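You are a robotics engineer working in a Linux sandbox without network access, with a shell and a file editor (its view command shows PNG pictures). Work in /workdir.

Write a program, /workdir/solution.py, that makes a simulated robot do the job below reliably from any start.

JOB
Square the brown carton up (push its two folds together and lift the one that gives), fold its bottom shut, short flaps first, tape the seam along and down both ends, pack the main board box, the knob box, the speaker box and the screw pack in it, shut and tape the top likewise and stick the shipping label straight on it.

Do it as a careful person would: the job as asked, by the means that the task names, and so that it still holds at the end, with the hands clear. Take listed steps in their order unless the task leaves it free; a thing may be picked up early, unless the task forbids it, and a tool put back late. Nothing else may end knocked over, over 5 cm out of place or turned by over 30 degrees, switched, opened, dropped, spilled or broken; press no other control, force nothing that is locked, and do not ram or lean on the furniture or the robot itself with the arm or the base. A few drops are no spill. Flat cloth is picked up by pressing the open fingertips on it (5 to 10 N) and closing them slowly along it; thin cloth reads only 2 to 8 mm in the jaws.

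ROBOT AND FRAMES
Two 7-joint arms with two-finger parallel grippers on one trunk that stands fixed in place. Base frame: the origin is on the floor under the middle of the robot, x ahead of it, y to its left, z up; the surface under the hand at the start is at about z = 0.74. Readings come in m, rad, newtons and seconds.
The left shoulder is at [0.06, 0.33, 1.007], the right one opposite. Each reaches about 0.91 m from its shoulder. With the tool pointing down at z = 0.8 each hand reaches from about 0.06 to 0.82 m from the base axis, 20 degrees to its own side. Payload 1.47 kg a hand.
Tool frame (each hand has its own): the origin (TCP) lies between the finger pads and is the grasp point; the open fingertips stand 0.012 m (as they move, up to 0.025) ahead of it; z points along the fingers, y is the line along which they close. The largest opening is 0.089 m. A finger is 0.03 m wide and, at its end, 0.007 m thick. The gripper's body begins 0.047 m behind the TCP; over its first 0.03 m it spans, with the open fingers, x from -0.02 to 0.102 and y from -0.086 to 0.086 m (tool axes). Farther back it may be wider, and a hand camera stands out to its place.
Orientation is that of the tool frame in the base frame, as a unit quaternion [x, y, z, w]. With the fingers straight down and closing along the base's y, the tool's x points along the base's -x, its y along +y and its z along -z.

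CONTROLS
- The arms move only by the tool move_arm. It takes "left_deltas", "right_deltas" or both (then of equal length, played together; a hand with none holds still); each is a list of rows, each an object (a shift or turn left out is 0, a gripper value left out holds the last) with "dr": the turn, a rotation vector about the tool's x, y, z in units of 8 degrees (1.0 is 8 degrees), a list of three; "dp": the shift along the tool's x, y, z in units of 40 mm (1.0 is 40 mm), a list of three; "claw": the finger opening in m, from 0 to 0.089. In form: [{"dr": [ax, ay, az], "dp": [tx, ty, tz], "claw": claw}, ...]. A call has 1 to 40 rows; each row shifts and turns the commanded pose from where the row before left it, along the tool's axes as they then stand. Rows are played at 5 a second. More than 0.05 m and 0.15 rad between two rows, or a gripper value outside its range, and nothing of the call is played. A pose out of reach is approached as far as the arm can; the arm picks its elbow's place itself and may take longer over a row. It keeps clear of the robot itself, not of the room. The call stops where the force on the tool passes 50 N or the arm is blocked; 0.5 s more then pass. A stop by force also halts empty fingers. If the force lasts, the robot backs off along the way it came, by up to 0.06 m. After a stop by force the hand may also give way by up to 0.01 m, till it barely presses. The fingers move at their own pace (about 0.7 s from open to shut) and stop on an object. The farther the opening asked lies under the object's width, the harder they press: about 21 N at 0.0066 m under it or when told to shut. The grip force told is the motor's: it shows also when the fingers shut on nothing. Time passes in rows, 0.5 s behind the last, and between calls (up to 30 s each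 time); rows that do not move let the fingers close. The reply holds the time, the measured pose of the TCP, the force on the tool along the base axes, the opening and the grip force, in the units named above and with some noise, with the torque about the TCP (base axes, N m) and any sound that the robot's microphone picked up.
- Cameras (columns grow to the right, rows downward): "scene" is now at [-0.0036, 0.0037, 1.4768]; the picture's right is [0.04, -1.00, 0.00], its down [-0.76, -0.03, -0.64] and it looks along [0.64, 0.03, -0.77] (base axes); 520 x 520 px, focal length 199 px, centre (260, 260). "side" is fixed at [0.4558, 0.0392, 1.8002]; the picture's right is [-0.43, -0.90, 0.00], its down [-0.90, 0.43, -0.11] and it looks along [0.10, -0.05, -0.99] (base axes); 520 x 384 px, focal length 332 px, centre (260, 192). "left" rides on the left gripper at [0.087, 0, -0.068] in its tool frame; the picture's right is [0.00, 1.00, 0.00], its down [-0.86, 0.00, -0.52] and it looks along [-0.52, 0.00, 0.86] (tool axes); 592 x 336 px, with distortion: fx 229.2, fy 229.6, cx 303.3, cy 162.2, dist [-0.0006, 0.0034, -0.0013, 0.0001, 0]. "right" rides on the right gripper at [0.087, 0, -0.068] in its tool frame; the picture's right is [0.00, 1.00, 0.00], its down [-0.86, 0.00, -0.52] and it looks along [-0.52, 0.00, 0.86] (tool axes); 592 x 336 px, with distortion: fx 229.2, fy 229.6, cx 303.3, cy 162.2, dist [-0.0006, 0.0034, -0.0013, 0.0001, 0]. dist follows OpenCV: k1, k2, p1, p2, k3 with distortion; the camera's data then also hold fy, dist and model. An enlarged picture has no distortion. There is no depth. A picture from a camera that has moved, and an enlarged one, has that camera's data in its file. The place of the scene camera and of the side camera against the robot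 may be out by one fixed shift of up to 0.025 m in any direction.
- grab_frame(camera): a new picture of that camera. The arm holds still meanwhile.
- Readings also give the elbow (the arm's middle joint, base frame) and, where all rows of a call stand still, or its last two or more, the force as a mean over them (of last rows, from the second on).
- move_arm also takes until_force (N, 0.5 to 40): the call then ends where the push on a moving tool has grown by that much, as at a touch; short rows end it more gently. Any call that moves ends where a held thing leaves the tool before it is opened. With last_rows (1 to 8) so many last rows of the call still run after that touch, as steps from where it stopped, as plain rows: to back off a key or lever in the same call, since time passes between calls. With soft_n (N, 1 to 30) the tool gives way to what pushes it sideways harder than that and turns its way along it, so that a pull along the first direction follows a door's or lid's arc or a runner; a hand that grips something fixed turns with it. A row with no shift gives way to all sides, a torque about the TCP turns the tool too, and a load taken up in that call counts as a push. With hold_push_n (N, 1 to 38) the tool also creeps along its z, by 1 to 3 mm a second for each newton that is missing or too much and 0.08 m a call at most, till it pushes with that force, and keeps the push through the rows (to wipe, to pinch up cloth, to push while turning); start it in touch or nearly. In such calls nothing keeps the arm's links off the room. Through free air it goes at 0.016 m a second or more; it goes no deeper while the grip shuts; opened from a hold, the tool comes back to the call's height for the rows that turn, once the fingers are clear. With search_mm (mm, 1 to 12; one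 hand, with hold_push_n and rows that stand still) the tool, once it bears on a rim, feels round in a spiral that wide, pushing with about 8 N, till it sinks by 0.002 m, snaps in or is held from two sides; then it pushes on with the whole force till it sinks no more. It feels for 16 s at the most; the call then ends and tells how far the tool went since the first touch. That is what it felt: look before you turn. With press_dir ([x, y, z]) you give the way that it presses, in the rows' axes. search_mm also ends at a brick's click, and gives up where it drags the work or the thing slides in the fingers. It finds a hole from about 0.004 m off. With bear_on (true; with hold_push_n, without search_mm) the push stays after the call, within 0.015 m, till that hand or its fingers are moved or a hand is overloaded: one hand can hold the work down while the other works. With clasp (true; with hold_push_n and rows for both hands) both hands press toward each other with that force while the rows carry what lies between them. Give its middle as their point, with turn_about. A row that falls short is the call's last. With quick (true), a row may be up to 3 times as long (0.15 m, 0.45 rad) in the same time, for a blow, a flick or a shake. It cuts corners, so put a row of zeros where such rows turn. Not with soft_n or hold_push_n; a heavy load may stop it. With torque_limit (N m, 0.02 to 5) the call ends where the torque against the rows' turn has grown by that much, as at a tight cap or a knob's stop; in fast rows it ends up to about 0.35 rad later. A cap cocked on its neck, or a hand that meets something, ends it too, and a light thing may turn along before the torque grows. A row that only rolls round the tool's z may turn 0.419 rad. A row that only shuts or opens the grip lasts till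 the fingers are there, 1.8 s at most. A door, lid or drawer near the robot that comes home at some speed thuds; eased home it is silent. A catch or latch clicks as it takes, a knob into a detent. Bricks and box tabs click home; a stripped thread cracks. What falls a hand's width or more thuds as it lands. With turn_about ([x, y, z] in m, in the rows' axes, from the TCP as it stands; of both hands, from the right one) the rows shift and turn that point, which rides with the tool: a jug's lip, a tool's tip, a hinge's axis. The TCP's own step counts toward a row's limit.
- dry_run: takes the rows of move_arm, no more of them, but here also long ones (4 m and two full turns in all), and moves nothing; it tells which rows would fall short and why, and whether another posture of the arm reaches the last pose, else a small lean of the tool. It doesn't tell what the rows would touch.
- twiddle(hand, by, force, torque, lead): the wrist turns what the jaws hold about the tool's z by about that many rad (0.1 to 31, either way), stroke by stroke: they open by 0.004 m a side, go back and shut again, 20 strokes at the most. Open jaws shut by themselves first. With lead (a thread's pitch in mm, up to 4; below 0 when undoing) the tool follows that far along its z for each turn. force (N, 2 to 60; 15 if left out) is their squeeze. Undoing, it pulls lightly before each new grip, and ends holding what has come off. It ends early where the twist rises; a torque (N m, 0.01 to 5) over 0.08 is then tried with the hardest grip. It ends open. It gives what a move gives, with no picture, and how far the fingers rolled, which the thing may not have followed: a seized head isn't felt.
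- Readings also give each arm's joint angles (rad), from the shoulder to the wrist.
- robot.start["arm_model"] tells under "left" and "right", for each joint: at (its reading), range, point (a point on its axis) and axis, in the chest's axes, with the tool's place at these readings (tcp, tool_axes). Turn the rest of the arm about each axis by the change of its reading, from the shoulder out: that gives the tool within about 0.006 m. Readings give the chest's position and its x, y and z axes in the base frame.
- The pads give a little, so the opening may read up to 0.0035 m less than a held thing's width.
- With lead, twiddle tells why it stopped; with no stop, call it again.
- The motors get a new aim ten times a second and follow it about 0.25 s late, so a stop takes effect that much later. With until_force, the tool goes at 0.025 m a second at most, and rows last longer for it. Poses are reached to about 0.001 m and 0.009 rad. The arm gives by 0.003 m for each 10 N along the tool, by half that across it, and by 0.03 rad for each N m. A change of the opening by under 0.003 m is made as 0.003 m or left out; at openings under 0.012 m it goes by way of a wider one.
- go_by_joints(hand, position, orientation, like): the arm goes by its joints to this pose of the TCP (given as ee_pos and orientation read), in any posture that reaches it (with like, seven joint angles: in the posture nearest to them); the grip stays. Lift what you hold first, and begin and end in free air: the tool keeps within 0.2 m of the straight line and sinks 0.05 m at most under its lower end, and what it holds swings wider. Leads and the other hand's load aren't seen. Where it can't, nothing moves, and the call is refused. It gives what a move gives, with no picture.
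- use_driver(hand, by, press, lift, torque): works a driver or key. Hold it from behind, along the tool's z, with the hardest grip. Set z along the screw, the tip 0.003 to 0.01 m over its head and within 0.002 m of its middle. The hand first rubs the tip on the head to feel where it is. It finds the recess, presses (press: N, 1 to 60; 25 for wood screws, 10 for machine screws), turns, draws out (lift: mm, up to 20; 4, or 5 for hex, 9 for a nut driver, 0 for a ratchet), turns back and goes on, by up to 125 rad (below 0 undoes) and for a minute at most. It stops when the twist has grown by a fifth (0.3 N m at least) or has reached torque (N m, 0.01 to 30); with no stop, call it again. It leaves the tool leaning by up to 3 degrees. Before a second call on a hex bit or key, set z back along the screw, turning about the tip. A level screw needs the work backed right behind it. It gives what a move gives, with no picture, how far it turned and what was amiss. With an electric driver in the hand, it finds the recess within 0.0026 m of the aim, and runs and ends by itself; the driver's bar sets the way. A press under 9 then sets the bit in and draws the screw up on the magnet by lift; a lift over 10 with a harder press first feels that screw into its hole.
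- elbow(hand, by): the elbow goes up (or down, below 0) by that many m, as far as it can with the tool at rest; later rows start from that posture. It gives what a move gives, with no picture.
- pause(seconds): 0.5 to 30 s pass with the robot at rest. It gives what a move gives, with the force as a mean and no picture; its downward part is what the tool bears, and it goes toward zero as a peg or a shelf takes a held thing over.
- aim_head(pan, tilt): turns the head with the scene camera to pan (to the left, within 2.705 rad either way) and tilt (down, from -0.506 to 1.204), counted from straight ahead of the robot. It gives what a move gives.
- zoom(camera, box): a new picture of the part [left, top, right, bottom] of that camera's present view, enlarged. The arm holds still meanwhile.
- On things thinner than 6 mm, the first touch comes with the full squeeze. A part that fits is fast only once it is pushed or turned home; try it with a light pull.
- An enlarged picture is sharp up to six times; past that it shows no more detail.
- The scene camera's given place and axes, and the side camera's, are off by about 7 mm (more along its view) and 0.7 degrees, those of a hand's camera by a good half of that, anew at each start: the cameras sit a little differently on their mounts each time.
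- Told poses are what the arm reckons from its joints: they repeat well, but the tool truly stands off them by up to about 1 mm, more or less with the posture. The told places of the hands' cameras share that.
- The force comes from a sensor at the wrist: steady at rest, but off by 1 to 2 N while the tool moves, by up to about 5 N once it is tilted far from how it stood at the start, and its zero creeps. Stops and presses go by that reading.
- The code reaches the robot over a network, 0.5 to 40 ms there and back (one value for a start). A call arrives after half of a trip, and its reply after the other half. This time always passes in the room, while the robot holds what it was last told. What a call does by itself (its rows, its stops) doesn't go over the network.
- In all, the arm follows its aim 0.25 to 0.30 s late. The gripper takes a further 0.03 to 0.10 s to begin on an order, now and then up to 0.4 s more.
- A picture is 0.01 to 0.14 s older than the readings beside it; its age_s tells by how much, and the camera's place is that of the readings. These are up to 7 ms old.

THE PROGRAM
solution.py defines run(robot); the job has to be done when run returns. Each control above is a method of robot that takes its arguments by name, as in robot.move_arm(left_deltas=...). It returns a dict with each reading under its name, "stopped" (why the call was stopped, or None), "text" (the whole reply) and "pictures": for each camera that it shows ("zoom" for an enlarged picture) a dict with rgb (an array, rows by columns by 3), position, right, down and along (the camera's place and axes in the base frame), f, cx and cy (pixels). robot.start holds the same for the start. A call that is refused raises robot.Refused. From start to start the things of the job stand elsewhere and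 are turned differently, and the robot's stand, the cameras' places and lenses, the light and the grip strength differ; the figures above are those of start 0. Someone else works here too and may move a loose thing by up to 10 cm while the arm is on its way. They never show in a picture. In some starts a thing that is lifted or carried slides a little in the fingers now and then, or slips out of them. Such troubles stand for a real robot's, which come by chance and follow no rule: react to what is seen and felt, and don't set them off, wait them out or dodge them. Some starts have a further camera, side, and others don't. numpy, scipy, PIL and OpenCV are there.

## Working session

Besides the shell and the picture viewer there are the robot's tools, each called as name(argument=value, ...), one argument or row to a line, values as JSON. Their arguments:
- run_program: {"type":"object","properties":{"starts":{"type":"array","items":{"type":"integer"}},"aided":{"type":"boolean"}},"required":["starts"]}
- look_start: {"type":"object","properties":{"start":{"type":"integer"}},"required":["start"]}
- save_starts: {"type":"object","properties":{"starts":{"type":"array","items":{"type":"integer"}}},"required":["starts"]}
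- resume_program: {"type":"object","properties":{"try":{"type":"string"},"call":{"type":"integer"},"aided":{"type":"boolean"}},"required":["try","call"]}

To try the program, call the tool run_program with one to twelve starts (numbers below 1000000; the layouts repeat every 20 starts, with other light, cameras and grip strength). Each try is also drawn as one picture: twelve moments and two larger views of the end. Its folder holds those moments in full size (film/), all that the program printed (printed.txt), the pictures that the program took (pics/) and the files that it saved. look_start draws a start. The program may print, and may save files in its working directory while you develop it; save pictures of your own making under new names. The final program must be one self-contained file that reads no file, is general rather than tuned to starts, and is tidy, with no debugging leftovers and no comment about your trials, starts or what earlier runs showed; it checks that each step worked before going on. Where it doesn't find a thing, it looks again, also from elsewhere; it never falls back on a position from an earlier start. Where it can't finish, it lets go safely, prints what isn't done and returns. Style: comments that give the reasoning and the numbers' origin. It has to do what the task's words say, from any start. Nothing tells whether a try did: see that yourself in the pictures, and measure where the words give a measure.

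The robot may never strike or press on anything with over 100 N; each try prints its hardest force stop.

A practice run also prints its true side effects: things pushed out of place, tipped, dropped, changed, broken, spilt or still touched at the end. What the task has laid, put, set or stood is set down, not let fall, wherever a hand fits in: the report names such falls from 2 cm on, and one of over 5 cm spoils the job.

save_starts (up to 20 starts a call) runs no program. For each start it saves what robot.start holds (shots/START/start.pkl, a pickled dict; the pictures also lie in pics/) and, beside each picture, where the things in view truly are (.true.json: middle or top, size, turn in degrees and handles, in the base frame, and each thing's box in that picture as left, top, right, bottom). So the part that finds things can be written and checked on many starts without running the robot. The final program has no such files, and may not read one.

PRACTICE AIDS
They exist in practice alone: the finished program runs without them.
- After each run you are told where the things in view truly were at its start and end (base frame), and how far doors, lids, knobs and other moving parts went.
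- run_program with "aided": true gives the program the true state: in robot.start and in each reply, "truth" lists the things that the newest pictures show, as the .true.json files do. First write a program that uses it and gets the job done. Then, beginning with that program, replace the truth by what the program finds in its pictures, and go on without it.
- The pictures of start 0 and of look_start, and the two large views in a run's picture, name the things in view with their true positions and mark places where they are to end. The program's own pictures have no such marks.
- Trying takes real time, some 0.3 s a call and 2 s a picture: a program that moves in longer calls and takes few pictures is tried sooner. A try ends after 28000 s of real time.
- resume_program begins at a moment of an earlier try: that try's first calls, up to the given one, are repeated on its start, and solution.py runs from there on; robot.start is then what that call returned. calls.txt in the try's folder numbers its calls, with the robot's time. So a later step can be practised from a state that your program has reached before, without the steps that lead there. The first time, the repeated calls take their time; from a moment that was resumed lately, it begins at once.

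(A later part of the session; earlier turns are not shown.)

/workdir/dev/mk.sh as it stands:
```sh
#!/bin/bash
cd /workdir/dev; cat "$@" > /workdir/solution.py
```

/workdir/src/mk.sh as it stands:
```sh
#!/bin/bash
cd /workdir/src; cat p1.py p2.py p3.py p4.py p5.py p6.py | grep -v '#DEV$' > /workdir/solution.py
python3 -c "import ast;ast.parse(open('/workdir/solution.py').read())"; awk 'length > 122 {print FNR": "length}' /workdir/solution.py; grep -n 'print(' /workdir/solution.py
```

```bash
cd /workdir; grep -v "   held\|   joints\|REFUSED" runs/082_start111/log.txt | cut -c1-150 | tail -28
```

```text
  look 443 carton scene [  0.497  -0.204 180.64 ] 0.93 err -5.5 92.5 -0.4 ([0.503, -0.297, 0.79], -179.0, 90) btf=52.8 bw=90.8 fbf=90.0 ftf=51.7 lbf=8
  look 444 gun scene [ 0.627 -0.589 15.311] 0.97 err -2.0 -1.3 0.3 
  look 449 gun right [ 0.628 -0.586 15.167] 0.83 err -1.5 1.0 0.2 
   !! call 457 move_arm ['stopped in row 2 (right hand): the held thing left the tool; the commanded pose is now the measured one']
  look 469 carton scene [  0.497  -0.205 180.658] 0.92 err -5.5 92.5 -0.3 ([0.503, -0.297, 0.79], -179.0, 90) btf=52.8 fbf=90.0 ftf=51.7 ltf=88.1 rtf=
  look 470 gun scene [   0.527   -0.482 -168.201] 0.46 err -11.8 -21.8 0.8 
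  look 476 gun right [   0.525   -0.48  -167.603] 0.49 err -13.7 -19.7 1.4 
  look 476 gun right [   0.525   -0.48  -167.603] 0.49 err -13.7 -19.7 1.4 
LIES (1, 0.9) 477 2 [   0.525   -0.48  -167.603] ([0.542, -0.477, 0.827], -169.0, 90)
shove gun right [-0.03 -0.06  0.  ] 0 0
  look 484 gun scene [   0.509   -0.532 -163.379] 0.47 err -11.0 -22.0 0.6 
  look 490 gun right [   0.509   -0.53  -162.763] 0.50 err -11.3 -20.8 1.2 
  look 490 gun right [   0.509   -0.53  -162.763] 0.50 err -11.3 -20.8 1.2 
SHOVED 491 2 [   0.509   -0.53  -162.763] ([0.525, -0.526, 0.827], -164.0, 90)
  look 492 gun scene [   0.51    -0.532 -163.479] 0.86 err -10.3 -22.1 0.5 
  look 504 gun scene [   0.619   -0.558 -136.828] 0.81 err -0.5 -0.2 -0.8 
  look 508 gun right [   0.619   -0.556 -136.428] 0.54 err -0.2 2.2 -0.4 
  look 514 gun right [   0.619   -0.556 -136.644] 0.90 err -0.2 1.8 -0.6 
  look 526 gun scene [ 0.626 -0.59  15.881] 0.97 err -1.8 -1.5 -0.1 
RECOVERED 526 ([0.623, -0.572, 0.769], 16.0, 0)
END call 526 t=1129 cpu=66 ([0.503, -0.297, 0.79], -179.0, 90) btf=52.8 fbf=90.0 ftf=51.7 ltf=88.1 rtf=88.2 rw=89.2
```

```bash
cd /workdir/src; ./mk.sh; diff sol_071.py ../solution.py; cp ../solution.py sol_083.py; (OMP_NUM_THREADS=1 timeout 400 python3 mock.py 1 > /tmp/d1.txt 2>&1 &) ; OMP_NUM_THREADS=1 timeout 400 python3 mock.py -p -r 35 38 > /tmp/d2.txt 2>&1; sleep 45; cut -c1-150 /tmp/d1.txt /tmp/d2.txt
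```

```text
1422:                print('The %s hand could not get clear: %s' % (hand, trouble))
2015:                print('Trouble trying to %s: %s' % (what, trouble))
2019:            print('Not done: ' + '; '.join(what for what, _ in steps[done:]))
2021:    print('The carton is packed, taped and labelled.')
1206a1207,1223
>     def shove(self, name, top, ends, force):
>         """Presses closed fingers on a point on a thing's top, and slides it to the first end that a hand can follow."""
>         bot, pose, others = self.bot, self.scene.spots[name].pose, self.bot.obstacles(name)
>         for end, lean, camera, hand in product(ends[:8], (0, 20, 40), range(0, 360, 90), HANDS):
>             by = end.pose.p - pose.p
>             at = placing((0, 0, TIP), pose.carries(top), rot(np.cross(Z, by), lean) @ frame(-Z, heading(camera)))
>             way = [at.backed(0.1), at, at.shifted(by), at.shifted(by).raised(0.1)]
>             if gap(hand_outline(0), way, others) > 0.005 and bot.is_easy(hand, way):
>                 bot.reach(hand, *way)
>                 bot.move(**{hand: at.backed(0.02)}, step=0.02, claw=0, rest=3)
>                 if bot.touch(hand, at.raised(-0.012), 3):
>                     bot.press(hand, force, by)
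>                 bot.leave(**{hand: Z * 0.1})
>                 bot.park(hand)
>                 return end
>         raise Stuck('the %s cannot be got at' % name)
> 
1271c1288
<         for _ in range(4):
---
>         for _ in range(5):
1321c1338
<             raise Stuck('there is no room to lay the gun down')
---
>             return self.drag_gun()
1330,1331c1347,1352
<         """Pinches the handle from wherever the hand fits, and slides the gun to a better place."""
<         bot, scene = self.bot, self.scene
---
>         """Slides the gun to a better place: by its handle, pinched from wherever the hand fits, or else by its roll."""
>         def ends(distances, turns):    # of those that serve alike, the ones nearer its own place come first
>             return sorted(self.slides('gun', distances, turns, 0.08),
>                           key=lambda end: self.gun_lack(end) + 0.02 * end.gap(self.gun_rest))
> 
>         bot, scene, hand = self.bot, self.scene, hand_outline(0.042)
1333d1353
<         hand, ends = hand_outline(0.042), self.slides('gun', (0.04, 0.08, 0.12, 0.18), (0, 30, -30), 0.08)
1336c1356
<         for end in sorted(ends, key=self.gun_lack)[:10]:
---
>         for end in ends((0.04, 0.08, 0.12, 0.18), (0, 30, -30))[:10]:
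1349c1369,1370
<         raise Stuck('the gun cannot be got at')
---
>         top = np.append(shape.rest.carries(ROLL)[:2], shape.bulk[0][:, 2].max())
>         self.refind_gun(self.shove('gun', top, ends((0.06, 0.12), (0,)), 10))
1473,1491c1494,1499
<         """Presses closed fingers on an item's top, and slides it to where it has more room and is nearer."""
<         bot, scene = self.bot, self.scene
<         shape, spot, others = scene.shapes[name], scene.spots[name], bot.obstacles(name)
<         top = spot.pose.carries(Z * shape.size[2])
<         for end in sorted(self.slides(name, (0.04, 0.07, 0.1), (0,), 0.04),
<                           key=lambda end: HANDY.gap(end) - 10 * min(gap(shape.corners, [end.pose], others), 0.05))[:8]:
<             by = end.pose.p - spot.pose.p
<             for lean, camera, hand in product((0, 20, 40), range(0, 360, 90), HANDS):
<                 at = placing((0, 0, TIP), top, rot(np.cross(Z, by), lean) @ frame(-Z, heading(camera)))
<                 way = [at.backed(0.1), at, at.shifted(by), at.shifted(by).raised(0.1)]
<                 if gap(hand_outline(0), way, others) > 0.005 and bot.is_easy(hand, way):
<                     bot.reach(hand, *way)
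<                     bot.move(**{hand: at.backed(0.02)}, step=0.02, claw=0, rest=3)
<                     if bot.touch(hand, at.raised(-0.012), 3):
<                         bot.press(hand, 5, by)
<                     bot.leave(**{hand: Z * 0.1})
<                     bot.park(hand)
<                     return scene.locate(name)
<         raise Stuck('the %s cannot be got at' % name)
---
>         """Slides an item to where it has more room and is nearer."""
>         shape, others = self.scene.shapes[name], self.bot.obstacles(name)
>         ends = sorted(self.slides(name, (0.04, 0.07, 0.1), (0,), 0.04),
>                       key=lambda end: HANDY.gap(end) - 10 * min(gap(shape.corners, [end.pose], others), 0.05))
>         self.shove(name, Z * shape.size[2], ends, 5)
>         self.scene.locate(name)
== layout 1
    tape from [-0.45  0.96 -0.38  1.35  1.21  2.29 -0.39] strain 1.61
    tape from [-0.7   0.92  0.01  1.38  1.    2.11 -0.31] strain 1.68
   The carton is packed, taped and labelled.
   hand left main board box -0.001 square_up:545/push_folds:568
   hand-hand 0.020 fold_far_flap:742
   hand-hand 0.016 fold_last_flap:770
   hand-hand 0.018 tape:782/pin_and_roll:808/run_gun:873/bear:854
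   shoulder q1=x 0.118 tape:782/pin_and_roll:808/run_gun:888/bear:854
   sim 1088 s, 514 calls, 23 jumps, 0 spins, cpu 101
== layout 35
   aside main board box 0.003 True [0.3  0.11 1.  ] -> [ 0.6   0.28 90.  ]
   The carton is packed, taped and labelled.
   sim 252 s, 107 calls, 12 jumps, 0 spins, cpu 46
== layout 38
   aside main board box 0.003 True [  0.52  -0.02 243.  ] -> [  0.54   0.2  270.  ]
   The carton is packed, taped and labelled.
   sim 242 s, 106 calls, 9 jumps, 0 spins, cpu 46
```

run_program(
  starts=[121,122,124,126,136,137,138,139,131,125,132,133],
)

```text
start 121: the program ran to its end; ended at 1332 s after 657 calls; force stops 0; side effects: none; picture: runs/083_start121/film.png
truly, at the start (base frame, m): brown carton middle [0.566, -0.121, 0.742], turned -90.0 degrees; main board box middle [0.506, 0.11, 0.753], turned 9.0 degrees; brown carton inside top [0.524, -0.121, 0.833], turned -90.0 degrees; knob box middle [0.5, 0.247, 0.754], turned 131.0 degrees; speaker box middle [0.591, 0.06, 0.755], turned -120.0 degrees; screw pack middle [0.595, 0.273, 0.756], turned -153.0 degrees; shipping label middle [0.725, 0.14, 0.815], turned -62.0 degrees; brown carton left bottom flap middle [0.476, -0.096, 0.749], turned to 0.0 degrees (shut 90.0, open 0.0); brown carton front bottom flap middle [0.472, -0.121, 0.742], turned to 0.0 degrees (shut 90.0, open 0.0); brown carton left wall middle [0.566, -0.096, 0.749], turned to 2.0 degrees (shut 90.0, open 0.0); brown carton back bottom flap middle [0.473, -0.301, 0.752], turned to 0.0 degrees (shut 90.0, open 0.0); brown carton back wall middle [0.567, -0.301, 0.752], turned to 178.0 degrees (shut 90.0, open 0.0); brown carton left top flap middle [0.656, -0.096, 0.749], turned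 to 0.0 degrees (shut 90.0, open 0.0); brown carton front top flap middle [0.66, -0.121, 0.742], turned to 0.0 degrees (shut 90.0, open 0.0); brown carton back top flap middle [0.66, -0.301, 0.752], turned to 0.0 degrees (shut 90.0, open 0.0); label feeder middle [0.748, 0.152, 0.777], turned -62.0 degrees
truly, at the end (base frame, m): brown carton middle [0.53, -0.26, 0.79], turned -176.0 degrees; main board box middle [0.573, -0.227, 0.76], turned -87.0 degrees; brown carton inside top [0.525, -0.168, 0.748], turned -176.0 degrees; knob box middle [0.476, -0.24, 0.761], turned 92.0 degrees; speaker box middle [0.558, -0.155, 0.762], turned 4.0 degrees; screw pack middle [0.489, -0.16, 0.764], turned -95.0 degrees; shipping label middle [0.516, -0.133, 0.84], turned -86.0 degrees; brown carton front top flap middle [0.527, -0.214, 0.838], turned to 90.1 degrees (shut 90.0, open 0.0); brown carton right top flap middle [0.451, -0.172, 0.834], turned to 89.9 degrees (shut 90.0, open 0.0); brown carton right wall middle [0.406, -0.176, 0.79], turned to 88.6 degrees (shut 90.0, open 0.0)
truly, parts that move: brown carton left bottom flap turns from 90 (shut) to 0 (open) degrees: 0 at the start, 0 to 109.6 on the way, 89.7 at the end; brown carton front bottom flap turns from 90 (shut) to 0 (open) degrees: 0 at the start, -0.1 to 90.3 on the way, 90 at the end; brown carton left wall turns from 90 (shut) to 0 (open) degrees: 2 at the start, 2 to 135 on the way, 88.6 at the end; brown carton back bottom flap turns from 90 (shut) to 0 (open) degrees: 0 at the start, -1.3 to 90.3 on the way, 90 at the end; brown carton back wall turns from 90 (shut) to 0 (open) degrees: 178 at the start, 45 to 178 on the way, 91.4 at the end; brown carton left top flap turns from 90 (shut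) to 0 (open) degrees: 0 at the start, 0 to 110.5 on the way, 89.9 at the end; brown carton front top flap turns from 90 (shut) to 0 (open) degrees: 0 at the start, -0.2 to 90.3 on the way, 90.1 at the end; brown carton back top flap turns from 90 (shut) to 0 (open) degrees: 0 at the start, -1.9 to 90.3 on the way, 90.1 at the end
Trouble trying to tape the top: the gun slipped out of the fingers
Trouble trying to tape the top: the gun slipped out of the fingers
Trouble trying to tape the top: the gun slipped out of the fingers
Trouble trying to tape the top: the gun slipped out of the fingers
The carton is packed, taped and labelled.

start 122: the program ran to its end; ended at 1165 s after 576 calls; force stops 0; side effects: none; picture: runs/083_start122/film.png
truly, at the start (base frame, m): brown carton middle [0.475, -0.155, 0.742], turned -81.0 degrees; main board box middle [0.473, 0.063, 0.753], turned 20.0 degrees; brown carton inside top [0.433, -0.161, 0.833], turned -81.0 degrees; knob box middle [0.55, 0.209, 0.754], turned -59.0 degrees; speaker box middle [0.704, 0.267, 0.755], turned -123.0 degrees; screw pack middle [0.609, 0.072, 0.756], turned 85.0 degrees; shipping label middle [0.685, 0.14, 0.815], turned -90.0 degrees; brown carton left bottom flap middle [0.382, -0.143, 0.749], turned to 0.0 degrees (shut 90.0, open 0.0); brown carton front bottom flap middle [0.382, -0.169, 0.742], turned to 0.0 degrees (shut 90.0, open 0.0); brown carton left wall middle [0.471, -0.13, 0.749], turned to 2.0 degrees (shut 90.0, open 0.0); brown carton left top flap middle [0.56, -0.116, 0.749], turned to 0.0 degrees (shut 90.0, open 0.0); brown carton back bottom flap middle [0.409, -0.346, 0.752], turned to 0.0 degrees (shut 90.0, open 0.0); brown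 carton front top flap middle [0.568, -0.141, 0.742], turned to 0.0 degrees (shut 90.0, open 0.0); brown carton back wall middle [0.502, -0.332, 0.752], turned to 178.0 degrees (shut 90.0, open 0.0); label feeder middle [0.711, 0.14, 0.777], turned -90.0 degrees; brown carton back top flap middle [0.594, -0.319, 0.752], turned to 0.0 degrees (shut 90.0, open 0.0)
truly, at the end (base frame, m): brown carton middle [0.509, -0.26, 0.79], turned -176.0 degrees; main board box middle [0.557, -0.227, 0.76], turned -85.0 degrees; brown carton inside top [0.503, -0.169, 0.748], turned -176.0 degrees; knob box middle [0.455, -0.239, 0.761], turned -89.0 degrees; speaker box middle [0.539, -0.154, 0.762], turned 4.0 degrees; screw pack middle [0.467, -0.158, 0.764], turned -132.0 degrees; shipping label middle [0.498, -0.133, 0.84], turned -87.0 degrees; brown carton front top flap middle [0.506, -0.214, 0.838], turned to 90.1 degrees (shut 90.0, open 0.0); brown carton right top flap middle [0.43, -0.173, 0.834], turned to 89.9 degrees (shut 90.0, open 0.0); blue tape gun middle [0.581, -0.566, 0.769], turned 15.0 degrees; brown carton right wall middle [0.384, -0.177, 0.79], turned to 88.9 degrees (shut 90.0, open 0.0)
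truly, parts that move: brown carton left bottom flap turns from 90 (shut) to 0 (open) degrees: 0 at the start, 0 to 109.9 on the way, 89.7 at the end; brown carton front bottom flap turns from 90 (shut) to 0 (open) degrees: 0 at the start, -0.2 to 90.3 on the way, 90 at the end; brown carton left wall turns from 90 (shut) to 0 (open) degrees: 2 at the start, 2 to 135 on the way, 88.9 at the end; brown carton left top flap turns from 90 (shut) to 0 (open) degrees: 0 at the start, 0 to 111.1 on the way, 89.9 at the end; brown carton back bottom flap turns from 90 (shut) to 0 (open) degrees: 0 at the start, 0 to 90.3 on the way, 90 at the end; brown carton front top flap turns from 90 (shut) to 0 (open) degrees: 0 at the start, 0 to 90.3 on the way, 90.1 at the end; brown carton back wall turns from 90 (shut) to 0 (open) degrees: 178 at the start, 45 to 178 on the way, 91.1 at the end; brown carton back top flap turns from 90 (shut) to 0 (open) degrees: 0 at the start, -2.6 to 90.3 on the way, 90.1 at the end
Trouble trying to make room: the main board box is not where it was
Trouble trying to put the tape gun down: the gun slipped out of the fingers
The carton is packed, taped and labelled.

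start 124: the program ran to its end; ended at 1073 s after 533 calls; force stops 0; side effects: none; picture: runs/083_start124/film.png
truly, at the start (base frame, m): brown carton middle [0.615, -0.1, 0.742], turned -90.0 degrees; main board box middle [0.482, 0.114, 0.753], turned 134.0 degrees; brown carton inside top [0.573, -0.1, 0.833], turned -90.0 degrees; knob box middle [0.518, 0.235, 0.754], turned -75.0 degrees; speaker box middle [0.612, 0.129, 0.755], turned 58.0 degrees; screw pack middle [0.632, 0.28, 0.756], turned 66.0 degrees; shipping label middle [0.735, 0.14, 0.815], turned -90.0 degrees; brown carton left bottom flap middle [0.525, -0.075, 0.749], turned to 0.0 degrees (shut 90.0, open 0.0); brown carton front bottom flap middle [0.521, -0.1, 0.742], turned to 0.0 degrees (shut 90.0, open 0.0); brown carton back bottom flap middle [0.521, -0.28, 0.752], turned to 0.0 degrees (shut 90.0, open 0.0); brown carton left wall middle [0.615, -0.075, 0.749], turned to 2.0 degrees (shut 90.0, open 0.0); brown carton back wall middle [0.615, -0.28, 0.752], turned to 178.0 degrees (shut 90.0, open 0.0); brown carton left top flap middle [0.705, -0.075, 0.749], turned to 0.0 degrees (shut 90.0, open 0.0); label feeder middle [0.761, 0.14, 0.777], turned -90.0 degrees; brown carton front top flap middle [0.709, -0.1, 0.742], turned to 0.0 degrees (shut 90.0, open 0.0); brown carton back top flap middle [0.709, -0.28, 0.752], turned to 0.0 degrees (shut 90.0, open 0.0)
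truly, at the end (base frame, m): brown carton middle [0.537, -0.261, 0.79], turned -176.0 degrees; main board box middle [0.585, -0.229, 0.76], turned -85.0 degrees; brown carton inside top [0.531, -0.17, 0.748], turned -176.0 degrees; knob box middle [0.484, -0.242, 0.761], turned -86.0 degrees; speaker box middle [0.565, -0.158, 0.762], turned -86.0 degrees; screw pack middle [0.492, -0.162, 0.764], turned 110.0 degrees; shipping label middle [0.524, -0.134, 0.84], turned -87.0 degrees; brown carton front top flap middle [0.534, -0.216, 0.838], turned to 90.1 degrees (shut 90.0, open 0.0); brown carton right top flap middle [0.458, -0.174, 0.834], turned to 89.9 degrees (shut 90.0, open 0.0); brown carton right wall middle [0.412, -0.177, 0.79], turned to 88.7 degrees (shut 90.0, open 0.0)
truly, parts that move: brown carton left bottom flap turns from 90 (shut) to 0 (open) degrees: 0 at the start, 0 to 109.7 on the way, 89.7 at the end; brown carton front bottom flap turns from 90 (shut) to 0 (open) degrees: 0 at the start, 0 to 90.3 on the way, 90 at the end; brown carton back bottom flap turns from 90 (shut) to 0 (open) degrees: 0 at the start, -1.3 to 90.3 on the way, 90 at the end; brown carton left wall turns from 90 (shut) to 0 (open) degrees: 2 at the start, 2 to 135 on the way, 88.7 at the end; brown carton back wall turns from 90 (shut) to 0 (open) degrees: 178 at the start, 45 to 178 on the way, 91.3 at the end; brown carton left top flap turns from 90 (shut) to 0 (open) degrees: 0 at the start, 0 to 111.3 on the way, 89.9 at the end; brown carton front top flap turns from 90 (shut) to 0 (open) degrees: 0 at the start, -1.2 to 90.3 on the way, 90.1 at the end; brown carton back top flap turns from 90 (shut) to 0 (open) degrees: 0 at the start, -2.1 to 90.3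 on the way, 90.1 at the end
The carton is packed, taped and labelled.

start 126: the program ran to its end; ended at 1214 s after 598 calls; force stops 0; side effects: none; picture: runs/083_start126/film.png
truly, at the start (base frame, m): brown carton middle [0.565, -0.2, 0.742], turned -90.0 degrees; main board box middle [0.556, 0.012, 0.753], turned -115.0 degrees; brown carton inside top [0.523, -0.2, 0.833], turned -90.0 degrees; knob box middle [0.413, -0.016, 0.754], turned 176.0 degrees; speaker box middle [0.653, 0.169, 0.755], turned 11.0 degrees; screw pack middle [0.578, 0.17, 0.756], turned 109.0 degrees; shipping label middle [0.685, 0.04, 0.815], turned -90.0 degrees; brown carton left bottom flap middle [0.475, -0.175, 0.749], turned to 0.0 degrees (shut 90.0, open 0.0); brown carton front bottom flap middle [0.471, -0.2, 0.742], turned to 0.0 degrees (shut 90.0, open 0.0); brown carton left wall middle [0.565, -0.175, 0.749], turned to 2.0 degrees (shut 90.0, open 0.0); brown carton back bottom flap middle [0.471, -0.38, 0.752], turned to 0.0 degrees (shut 90.0, open 0.0); brown carton back wall middle [0.565, -0.38, 0.752], turned to 178.0 degrees (shut 90.0, open 0.0); label feeder middle [0.711, 0.04, 0.777], turned -90.0 degrees; brown carton left top flap middle [0.655, -0.175, 0.749], turned to 0.0 degrees (shut 90.0, open 0.0); brown carton front top flap middle [0.659, -0.2, 0.742], turned to 0.0 degrees (shut 90.0, open 0.0); brown carton back top flap middle [0.659, -0.38, 0.752], turned to 0.0 degrees (shut 90.0, open 0.0)
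truly, at the end (base frame, m): brown carton middle [0.504, -0.262, 0.79], turned -176.0 degrees; main board box middle [0.553, -0.228, 0.76], turned 96.0 degrees; brown carton inside top [0.498, -0.17, 0.748], turned -176.0 degrees; knob box middle [0.454, -0.24, 0.761], turned -86.0 degrees; speaker box middle [0.533, -0.156, 0.762], turned 93.0 degrees; screw pack middle [0.461, -0.161, 0.764], turned 56.0 degrees; shipping label middle [0.495, -0.132, 0.84], turned -86.0 degrees; brown carton front top flap middle [0.501, -0.216, 0.838], turned to 90.1 degrees (shut 90.0, open 0.0); brown carton right top flap middle [0.426, -0.174, 0.834], turned to 89.9 degrees (shut 90.0, open 0.0); brown carton right wall middle [0.381, -0.178, 0.79], turned to 89.4 degrees (shut 90.0, open 0.0); blue tape gun middle [0.591, -0.626, 0.769], turned 10.0 degrees
truly, parts that move: brown carton left bottom flap turns from 90 (shut) to 0 (open) degrees: 0 at the start, 0 to 110 on the way, 89.7 at the end; brown carton front bottom flap turns from 90 (shut) to 0 (open) degrees: 0 at the start, -0.1 to 90.3 on the way, 90 at the end; brown carton left wall turns from 90 (shut) to 0 (open) degrees: 2 at the start, 2 to 135 on the way, 89.4 at the end; brown carton back bottom flap turns from 90 (shut) to 0 (open) degrees: 0 at the start, -0.1 to 90.3 on the way, 90 at the end; brown carton back wall turns from 90 (shut) to 0 (open) degrees: 178 at the start, 45 to 178 on the way, 90.6 at the end; brown carton left top flap turns from 90 (shut) to 0 (open) degrees: 0 at the start, 0 to 111.7 on the way, 89.9 at the end; brown carton front top flap turns from 90 (shut) to 0 (open) degrees: 0 at the start, -0.3 to 90.3 on the way, 90.1 at the end; brown carton back top flap turns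 from 90 (shut) to 0 (open) degrees: 0 at the start, -1.7 to 90.3 on the way, 90.1 at the end
Trouble trying to pack the main board box: the main board box slipped out of the fingers
The carton is packed, taped and labelled.

start 136: the program ran to its end; ended at 1351 s after 649 calls; force stops 0; side effects: none; picture: runs/083_start136/film.png
truly, at the start (base frame, m): brown carton middle [0.569, -0.183, 0.742], turned -80.0 degrees; main board box middle [0.43, 0.048, 0.753], turned -45.0 degrees; brown carton inside top [0.527, -0.19, 0.833], turned -80.0 degrees; knob box middle [0.457, 0.232, 0.754], turned 145.0 degrees; speaker box middle [0.542, 0.131, 0.755], turned 90.0 degrees; screw pack middle [0.542, 0.044, 0.756], turned 1.0 degrees; shipping label middle [0.69, 0.075, 0.815], turned -100.0 degrees; brown carton left bottom flap middle [0.476, -0.174, 0.749], turned to 0.0 degrees (shut 90.0, open 0.0); brown carton front bottom flap middle [0.476, -0.199, 0.742], turned to 0.0 degrees (shut 90.0, open 0.0); brown carton left wall middle [0.565, -0.159, 0.749], turned to 2.0 degrees (shut 90.0, open 0.0); brown carton back bottom flap middle [0.506, -0.376, 0.752], turned to 0.0 degrees (shut 90.0, open 0.0); brown carton left top flap middle [0.653, -0.144, 0.749], turned to 0.0 degrees (shut 90.0, open 0.0); brown carton front top flap middle [0.661, -0.168, 0.742], turned to 0.0 degrees (shut 90.0, open 0.0); brown carton back wall middle [0.599, -0.361, 0.752], turned to 178.0 degrees (shut 90.0, open 0.0); brown carton back top flap middle [0.691, -0.345, 0.752], turned to 0.0 degrees (shut 90.0, open 0.0)
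truly, at the end (base frame, m): brown carton middle [0.487, -0.261, 0.79], turned -176.0 degrees; main board box middle [0.536, -0.23, 0.76], turned 94.0 degrees; brown carton inside top [0.48, -0.17, 0.748], turned -176.0 degrees; knob box middle [0.437, -0.242, 0.761], turned 94.0 degrees; speaker box middle [0.517, -0.157, 0.762], turned -86.0 degrees; screw pack middle [0.447, -0.164, 0.764], turned -151.0 degrees; shipping label middle [0.474, -0.134, 0.84], turned -86.0 degrees; brown carton front top flap middle [0.484, -0.215, 0.838], turned to 90.1 degrees (shut 90.0, open 0.0); brown carton right top flap middle [0.407, -0.174, 0.834], turned to 89.9 degrees (shut 90.0, open 0.0); brown carton right wall middle [0.362, -0.178, 0.79], turned to 88.6 degrees (shut 90.0, open 0.0)
truly, parts that move: brown carton left bottom flap turns from 90 (shut) to 0 (open) degrees: 0 at the start, 0 to 113.2 on the way, 89.7 at the end; brown carton front bottom flap turns from 90 (shut) to 0 (open) degrees: 0 at the start, -0.3 to 90.3 on the way, 90 at the end; brown carton left wall turns from 90 (shut) to 0 (open) degrees: 2 at the start, 2 to 135 on the way, 88.6 at the end; brown carton back bottom flap turns from 90 (shut) to 0 (open) degrees: 0 at the start, -0.1 to 90.3 on the way, 90 at the end; brown carton left top flap turns from 90 (shut) to 0 (open) degrees: 0 at the start, 0 to 110.9 on the way, 89.9 at the end; brown carton front top flap turns from 90 (shut) to 0 (open) degrees: 0 at the start, -0.1 to 90.3 on the way, 90.1 at the end; brown carton back wall turns from 90 (shut) to 0 (open) degrees: 178 at the start, 45 to 178 on the way, 91.4 at the end; brown carton back top flap turns from 90 (shut) to 0 (open) degrees: 0 at the start, -2.1 to 90.3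 on the way, 90.1 at the end
Trouble trying to tape the top: the tape does not cover the seam
The carton is packed, taped and labelled.

start 137: the program ran to its end; ended at 1704 s after 678 calls; force stops 0; side effects: none; picture: runs/083_start137/film.png
truly, at the start (base frame, m): brown carton middle [0.565, -0.2, 0.742], turned -90.0 degrees; main board box middle [0.491, -0.037, 0.753], turned 79.0 degrees; brown carton inside top [0.523, -0.2, 0.833], turned -90.0 degrees; knob box middle [0.451, 0.16, 0.754], turned -43.0 degrees; speaker box middle [0.681, 0.157, 0.755], turned 16.0 degrees; screw pack middle [0.611, 0.179, 0.756], turned -7.0 degrees; shipping label middle [0.685, 0.04, 0.815], turned -90.0 degrees; brown carton back bottom flap middle [0.471, -0.38, 0.752], turned to 0.0 degrees (shut 90.0, open 0.0); brown carton back wall middle [0.565, -0.38, 0.752], turned to 178.0 degrees (shut 90.0, open 0.0); brown carton front bottom flap middle [0.471, -0.2, 0.742], turned to 0.0 degrees (shut 90.0, open 0.0); brown carton left bottom flap middle [0.475, -0.175, 0.749], turned to 0.0 degrees (shut 90.0, open 0.0); brown carton left wall middle [0.565, -0.175, 0.749], turned to 2.0 degrees (shut 90.0, open 0.0); brown carton back top flap middle [0.659, -0.38, 0.752], turned to 0.0 degrees (shut 90.0, open 0.0); brown carton front top flap middle [0.659, -0.2, 0.742], turned to 0.0 degrees (shut 90.0, open 0.0); brown carton left top flap middle [0.655, -0.175, 0.749], turned to 0.0 degrees (shut 90.0, open 0.0); blue tape gun middle [0.589, -0.626, 0.769], turned 10.0 degrees
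truly, at the end (base frame, m): brown carton middle [0.506, -0.261, 0.79], turned -176.0 degrees; main board box middle [0.554, -0.228, 0.76], turned -84.0 degrees; brown carton inside top [0.5, -0.169, 0.748], turned -176.0 degrees; knob box middle [0.454, -0.241, 0.761], turned -87.0 degrees; speaker box middle [0.534, -0.157, 0.762], turned 94.0 degrees; screw pack middle [0.464, -0.163, 0.764], turned 7.0 degrees; shipping label middle [0.496, -0.131, 0.84], turned -86.0 degrees; brown carton front top flap middle [0.503, -0.215, 0.838], turned to 90.1 degrees (shut 90.0, open 0.0); brown carton right top flap middle [0.429, -0.174, 0.834], turned to 89.9 degrees (shut 90.0, open 0.0); brown carton right wall middle [0.383, -0.177, 0.79], turned to 89.7 degrees (shut 90.0, open 0.0); blue tape gun middle [0.591, -0.628, 0.769], turned 10.0 degrees
truly, parts that move: brown carton back bottom flap turns from 90 (shut) to 0 (open) degrees: 0 at the start, 0 to 90.3 on the way, 90 at the end; brown carton back wall turns from 90 (shut) to 0 (open) degrees: 178 at the start, 45 to 178 on the way, 90.3 at the end; brown carton front bottom flap turns from 90 (shut) to 0 (open) degrees: 0 at the start, -0.2 to 90.3 on the way, 90 at the end; brown carton left bottom flap turns from 90 (shut) to 0 (open) degrees: 0 at the start, 0 to 111.8 on the way, 89.7 at the end; brown carton left wall turns from 90 (shut) to 0 (open) degrees: 2 at the start, 2 to 135 on the way, 89.7 at the end; brown carton back top flap turns from 90 (shut) to 0 (open) degrees: 0 at the start, -2.3 to 90.3 on the way, 90.1 at the end; brown carton front top flap turns from 90 (shut) to 0 (open) degrees: 0 at the start, -0.5 to 90.3 on the way, 90.1 at the end; brown carton left top flap turns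 from 90 (shut) to 0 (open) degrees: 0 at the start, 0 to 111.8 on the way, 89.9 at the end
Trouble trying to make room: the main board box cannot be taken
Trouble trying to make room: the main board box cannot be taken
Trouble trying to make room: the main board box cannot be taken
Trouble trying to make room: the main board box cannot be taken
The carton is packed, taped and labelled.

start 138: the program ran to its end; ended at 1480 s after 692 calls; force stops 0; side effects: none; picture: runs/083_start138/film.png
truly, at the start (base frame, m): brown carton middle [0.565, -0.2, 0.742], turned -90.0 degrees; main board box middle [0.519, -0.019, 0.753], turned 153.0 degrees; brown carton inside top [0.523, -0.2, 0.833], turned -90.0 degrees; knob box middle [0.47, 0.095, 0.754], turned -87.0 degrees; speaker box middle [0.455, 0.163, 0.755], turned 162.0 degrees; screw pack middle [0.539, 0.165, 0.756], turned 124.0 degrees; shipping label middle [0.685, 0.04, 0.815], turned -90.0 degrees; brown carton left bottom flap middle [0.475, -0.175, 0.749], turned to 0.0 degrees (shut 90.0, open 0.0); brown carton front bottom flap middle [0.471, -0.2, 0.742], turned to 0.0 degrees (shut 90.0, open 0.0); brown carton left wall middle [0.565, -0.175, 0.749], turned to 2.0 degrees (shut 90.0, open 0.0); label feeder middle [0.711, 0.04, 0.777], turned -90.0 degrees; brown carton back bottom flap middle [0.471, -0.38, 0.752], turned to 0.0 degrees (shut 90.0, open 0.0); brown carton back wall middle [0.565, -0.38, 0.752], turned to 178.0 degrees (shut 90.0, open 0.0); brown carton left top flap middle [0.655, -0.175, 0.749], turned to 0.0 degrees (shut 90.0, open 0.0); brown carton front top flap middle [0.659, -0.2, 0.742], turned to 0.0 degrees (shut 90.0, open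 0.0)
truly, at the end (base frame, m): brown carton middle [0.504, -0.259, 0.79], turned -176.0 degrees; main board box middle [0.556, -0.225, 0.76], turned -84.0 degrees; brown carton inside top [0.497, -0.168, 0.748], turned -176.0 degrees; knob box middle [0.453, -0.24, 0.761], turned -86.0 degrees; speaker box middle [0.533, -0.155, 0.762], turned 4.0 degrees; screw pack middle [0.462, -0.162, 0.764], turned 130.0 degrees; shipping label middle [0.49, -0.13, 0.84], turned -86.0 degrees; brown carton front top flap middle [0.5, -0.214, 0.838], turned to 90.1 degrees (shut 90.0, open 0.0); brown carton right top flap middle [0.424, -0.172, 0.834], turned to 89.9 degrees (shut 90.0, open 0.0); brown carton right wall middle [0.379, -0.176, 0.79], turned to 89.1 degrees (shut 90.0, open 0.0); blue tape gun middle [0.594, -0.626, 0.769], turned 10.0 degrees
truly, parts that move: brown carton left bottom flap turns from 90 (shut) to 0 (open) degrees: 0 at the start, 0 to 111.8 on the way, 89.7 at the end; brown carton front bottom flap turns from 90 (shut) to 0 (open) degrees: 0 at the start, -0.2 to 90.3 on the way, 90 at the end; brown carton left wall turns from 90 (shut) to 0 (open) degrees: 2 at the start, 2 to 135 on the way, 89.1 at the end; brown carton back bottom flap turns from 90 (shut) to 0 (open) degrees: 0 at the start, 0 to 90.3 on the way, 90 at the end; brown carton back wall turns from 90 (shut) to 0 (open) degrees: 178 at the start, 45 to 178 on the way, 90.9 at the end; brown carton left top flap turns from 90 (shut) to 0 (open) degrees: 0 at the start, 0 to 112.4 on the way, 89.9 at the end; brown carton front top flap turns from 90 (shut) to 0 (open) degrees: 0 at the start, -0.3 to 90.3 on the way, 90.1 at the end; brown carton right bottom flap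 turns from 90 (shut) to 0 (open) degrees: -0 at the start, -0 to 110.8 on the way, 89.8 at the end
Trouble trying to tape the top: the gun has slid in the fingers
The left hand could not get clear: the gun slipped out of the fingers
The carton is packed, taped and labelled.

start 139: the program ran to its end; ended at 1101 s after 552 calls; force stops 0; side effects: none; picture: runs/083_start139/film.png
truly, at the start (base frame, m): brown carton middle [0.503, 0.001, 0.742], turned -67.0 degrees; main board box middle [0.675, 0.331, 0.753], turned -40.0 degrees; brown carton inside top [0.464, -0.015, 0.833], turned -67.0 degrees; knob box middle [0.379, 0.342, 0.754], turned -36.0 degrees; speaker box middle [0.49, 0.343, 0.755], turned 53.0 degrees; screw pack middle [0.434, 0.219, 0.756], turned -106.0 degrees; shipping label middle [0.694, 0.147, 0.815], turned -89.0 degrees; brown carton back bottom flap middle [0.485, -0.201, 0.752], turned to 0.0 degrees (shut 90.0, open 0.0); brown carton front bottom flap middle [0.416, -0.035, 0.742], turned to 0.0 degrees (shut 90.0, open 0.0); brown carton left bottom flap middle [0.41, -0.011, 0.749], turned to 0.0 degrees (shut 90.0, open 0.0); brown carton back wall middle [0.572, -0.165, 0.752], turned to 178.0 degrees (shut 90.0, open 0.0); brown carton left wall middle [0.493, 0.024, 0.749], turned to 2.0 degrees (shut 90.0, open 0.0); brown carton back top flap middle [0.659, -0.129, 0.752], turned to 0.0 degrees (shut 90.0, open 0.0); brown carton left top flap middle [0.576, 0.059, 0.749], turned to 0.0 degrees (shut 90.0, open 0.0); brown carton front top flap middle [0.589, 0.037, 0.742], turned to 0.0 degrees (shut 90.0, open 0.0); label feeder middle [0.72, 0.147, 0.777], turned -89.0 degrees
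truly, at the end (base frame, m): brown carton middle [0.504, -0.26, 0.79], turned -176.0 degrees; main board box middle [0.553, -0.226, 0.76], turned 97.0 degrees; knob box middle [0.45, -0.239, 0.761], turned -89.0 degrees; speaker box middle [0.535, -0.154, 0.762], turned -175.0 degrees; screw pack middle [0.462, -0.159, 0.764], turned 51.0 degrees; shipping label middle [0.495, -0.133, 0.841], turned -87.0 degrees; brown carton front top flap middle [0.501, -0.214, 0.838], turned to 90.1 degrees (shut 90.0, open 0.0); brown carton right top flap middle [0.425, -0.172, 0.834], turned to 89.9 degrees (shut 90.0, open 0.0); blue tape gun middle [0.573, -0.388, 0.769], turned 0.0 degrees; brown carton right wall middle [0.38, -0.176, 0.79], turned to 88.8 degrees (shut 90.0, open 0.0)
truly, parts that move: brown carton back bottom flap turns from 90 (shut) to 0 (open) degrees: 0 at the start, -0.4 to 90.3 on the way, 90 at the end; brown carton front bottom flap turns from 90 (shut) to 0 (open) degrees: 0 at the start, -0.2 to 90.3 on the way, 90 at the end; brown carton left bottom flap turns from 90 (shut) to 0 (open) degrees: 0 at the start, 0 to 110.5 on the way, 89.7 at the end; brown carton back wall turns from 90 (shut) to 0 (open) degrees: 178 at the start, 45 to 178 on the way, 91.2 at the end; brown carton left wall turns from 90 (shut) to 0 (open) degrees: 2 at the start, 2 to 135 on the way, 88.8 at the end; brown carton back top flap turns from 90 (shut) to 0 (open) degrees: 0 at the start, -1.8 to 90.3 on the way, 90.1 at the end; brown carton left top flap turns from 90 (shut) to 0 (open) degrees: 0 at the start, 0 to 110.9 on the way, 89.9 at the end; brown carton front top flap turns from 90 (shut) to 0 (open) degrees: 0 at the start, -0.2 to 90.3 on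 the way, 90.1 at the end
The carton is packed, taped and labelled.

start 131: the program ran to its end; ended at 1160 s after 561 calls; force stops 0; side effects: none; picture: runs/083_start131/film.png
truly, at the start (base frame, m): brown carton middle [0.467, -0.184, 0.742], turned -81.0 degrees; main board box middle [0.401, 0.021, 0.753], turned -3.0 degrees; brown carton inside top [0.426, -0.19, 0.833], turned -81.0 degrees; knob box middle [0.482, 0.156, 0.754], turned -1.0 degrees; speaker box middle [0.378, 0.182, 0.755], turned -172.0 degrees; screw pack middle [0.698, -0.109, 0.756], turned 134.0 degrees; shipping label middle [0.587, 0.092, 0.815], turned -59.0 degrees; label feeder middle [0.609, 0.106, 0.777], turned -59.0 degrees; brown carton left bottom flap middle [0.375, -0.173, 0.749], turned to 0.0 degrees (shut 90.0, open 0.0); brown carton left wall middle [0.464, -0.159, 0.749], turned to 2.0 degrees (shut 90.0, open 0.0); brown carton front bottom flap middle [0.375, -0.198, 0.742], turned to 0.0 degrees (shut 90.0, open 0.0); brown carton left top flap middle [0.552, -0.145, 0.749], turned to 0.0 degrees (shut 90.0, open 0.0); brown carton back bottom flap middle [0.402, -0.376, 0.752], turned to 0.0 degrees (shut 90.0, open 0.0); brown carton front top flap middle [0.56, -0.169, 0.742], turned to 0.0 degrees (shut 90.0, open 0.0); brown carton back wall middle [0.495, -0.361, 0.752], turned to 178.0 degrees (shut 90.0, open 0.0); brown carton back top flap middle [0.588, -0.347, 0.752], turned to 0.0 degrees (shut 90.0, open 0.0)
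truly, at the end (base frame, m): brown carton middle [0.505, -0.295, 0.79], turned -179.0 degrees; main board box middle [0.555, -0.266, 0.76], turned -89.0 degrees; brown carton inside top [0.503, -0.203, 0.748], turned -179.0 degrees; knob box middle [0.454, -0.273, 0.761], turned -89.0 degrees; speaker box middle [0.536, -0.192, 0.762], turned 1.0 degrees; screw pack middle [0.468, -0.194, 0.764], turned -180.0 degrees; shipping label middle [0.5, -0.166, 0.841], turned -90.0 degrees; brown carton front top flap middle [0.504, -0.249, 0.838], turned to 90.1 degrees (shut 90.0, open 0.0); brown carton right top flap middle [0.431, -0.204, 0.834], turned to 89.9 degrees (shut 90.0, open 0.0); brown carton right wall middle [0.385, -0.205, 0.79], turned to 89.1 degrees (shut 90.0, open 0.0); brown carton back top flap middle [0.5, -0.157, 0.838], turned to 90.1 degrees (shut 90.0, open 0.0); brown carton left top flap middle [0.573, -0.203, 0.834], turned to 89.9 degrees (shut 90.0, open 0.0); blue tape gun middle [0.624, -0.57, 0.769], turned 16.0 degrees; brown carton front bottom flap middle [0.504, -0.249, 0.742], turned to 90.0 degrees (shut 90.0, open 0.0)
truly, parts that move: brown carton left bottom flap turns from 90 (shut) to 0 (open) degrees: 0 at the start, 0 to 111.3 on the way, 89.7 at the end; brown carton left wall turns from 90 (shut) to 0 (open) degrees: 2 at the start, 2 to 135 on the way, 89.1 at the end; brown carton front bottom flap turns from 90 (shut) to 0 (open) degrees: 0 at the start, -0.2 to 90.3 on the way, 90 at the end; brown carton left top flap turns from 90 (shut) to 0 (open) degrees: 0 at the start, 0 to 112.1 on the way, 89.9 at the end; brown carton back bottom flap turns from 90 (shut) to 0 (open) degrees: 0 at the start, 0 to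 90.3 on the way, 90 at the end; brown carton front top flap turns from 90 (shut) to 0 (open) degrees: 0 at the start, -0.1 to 90.3 on the way, 90.1 at the end; brown carton back wall turns from 90 (shut) to 0 (open) degrees: 178 at the start, 45 to 178 on the way, 90.9 at the end; brown carton back top flap turns from 90 (shut) to 0 (open) degrees: 0 at the start, -2.6 to 90.3 on the way, 90.1 at the end
The carton is packed, taped and labelled.

start 125: the program ran to its end; ended at 1093 s after 551 calls; force stops 0; side effects: none; picture: runs/083_start125/film.png
truly, at the start (base frame, m): brown carton middle [0.514, -0.086, 0.742], turned -88.0 degrees; main board box middle [0.456, 0.124, 0.753], turned -83.0 degrees; brown carton inside top [0.472, -0.087, 0.833], turned -88.0 degrees; knob box middle [0.385, 0.24, 0.754], turned -177.0 degrees; speaker box middle [0.591, 0.246, 0.755], turned -108.0 degrees; screw pack middle [0.449, 0.292, 0.756], turned 6.0 degrees; shipping label middle [0.615, 0.126, 0.815], turned -86.0 degrees; label feeder middle [0.641, 0.128, 0.777], turned -86.0 degrees; brown carton back bottom flap middle [0.425, -0.269, 0.752], turned to 0.0 degrees (shut 90.0, open 0.0); brown carton front bottom flap middle [0.42, -0.089, 0.742], turned to 0.0 degrees (shut 90.0, open 0.0); brown carton left bottom flap middle [0.423, -0.064, 0.749], turned to 0.0 degrees (shut 90.0, open 0.0); brown carton back wall middle [0.519, -0.266, 0.752], turned to 178.0 degrees (shut 90.0, open 0.0); brown carton left wall middle [0.513, -0.061, 0.749], turned to 2.0 degrees (shut 90.0, open 0.0); brown carton back top flap middle [0.613, -0.263, 0.752], turned to 0.0 degrees (shut 90.0, open 0.0); brown carton left top flap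 middle [0.603, -0.058, 0.749], turned to 0.0 degrees (shut 90.0, open 0.0); brown carton front top flap middle [0.607, -0.083, 0.742], turned to 0.0 degrees (shut 90.0, open 0.0)
truly, at the end (base frame, m): brown carton middle [0.503, -0.296, 0.79], turned -179.0 degrees; main board box middle [0.556, -0.265, 0.76], turned 93.0 degrees; brown carton inside top [0.501, -0.204, 0.748], turned -179.0 degrees; knob box middle [0.452, -0.273, 0.761], turned -89.0 degrees; speaker box middle [0.537, -0.191, 0.762], turned 1.0 degrees; screw pack middle [0.467, -0.195, 0.764], turned -15.0 degrees; shipping label middle [0.497, -0.168, 0.84], turned -90.0 degrees; brown carton front top flap middle [0.502, -0.25, 0.838], turned to 90.1 degrees (shut 90.0, open 0.0); blue tape gun middle [0.517, -0.488, 0.769], turned 6.0 degrees; brown carton right top flap middle [0.43, -0.205, 0.834], turned to 89.9 degrees (shut 90.0, open 0.0); brown carton right wall middle [0.384, -0.206, 0.79], turned to 89.7 degrees (shut 90.0, open 0.0); brown carton back top flap middle [0.5, -0.158, 0.838], turned to 90.1 degrees (shut 90.0, open 0.0); brown carton left top flap middle [0.572, -0.203, 0.834], turned to 89.9 degrees (shut 90.0, open 0.0); brown carton front bottom flap middle [0.502, -0.25, 0.742], turned to 90.0 degrees (shut 90.0, open 0.0)
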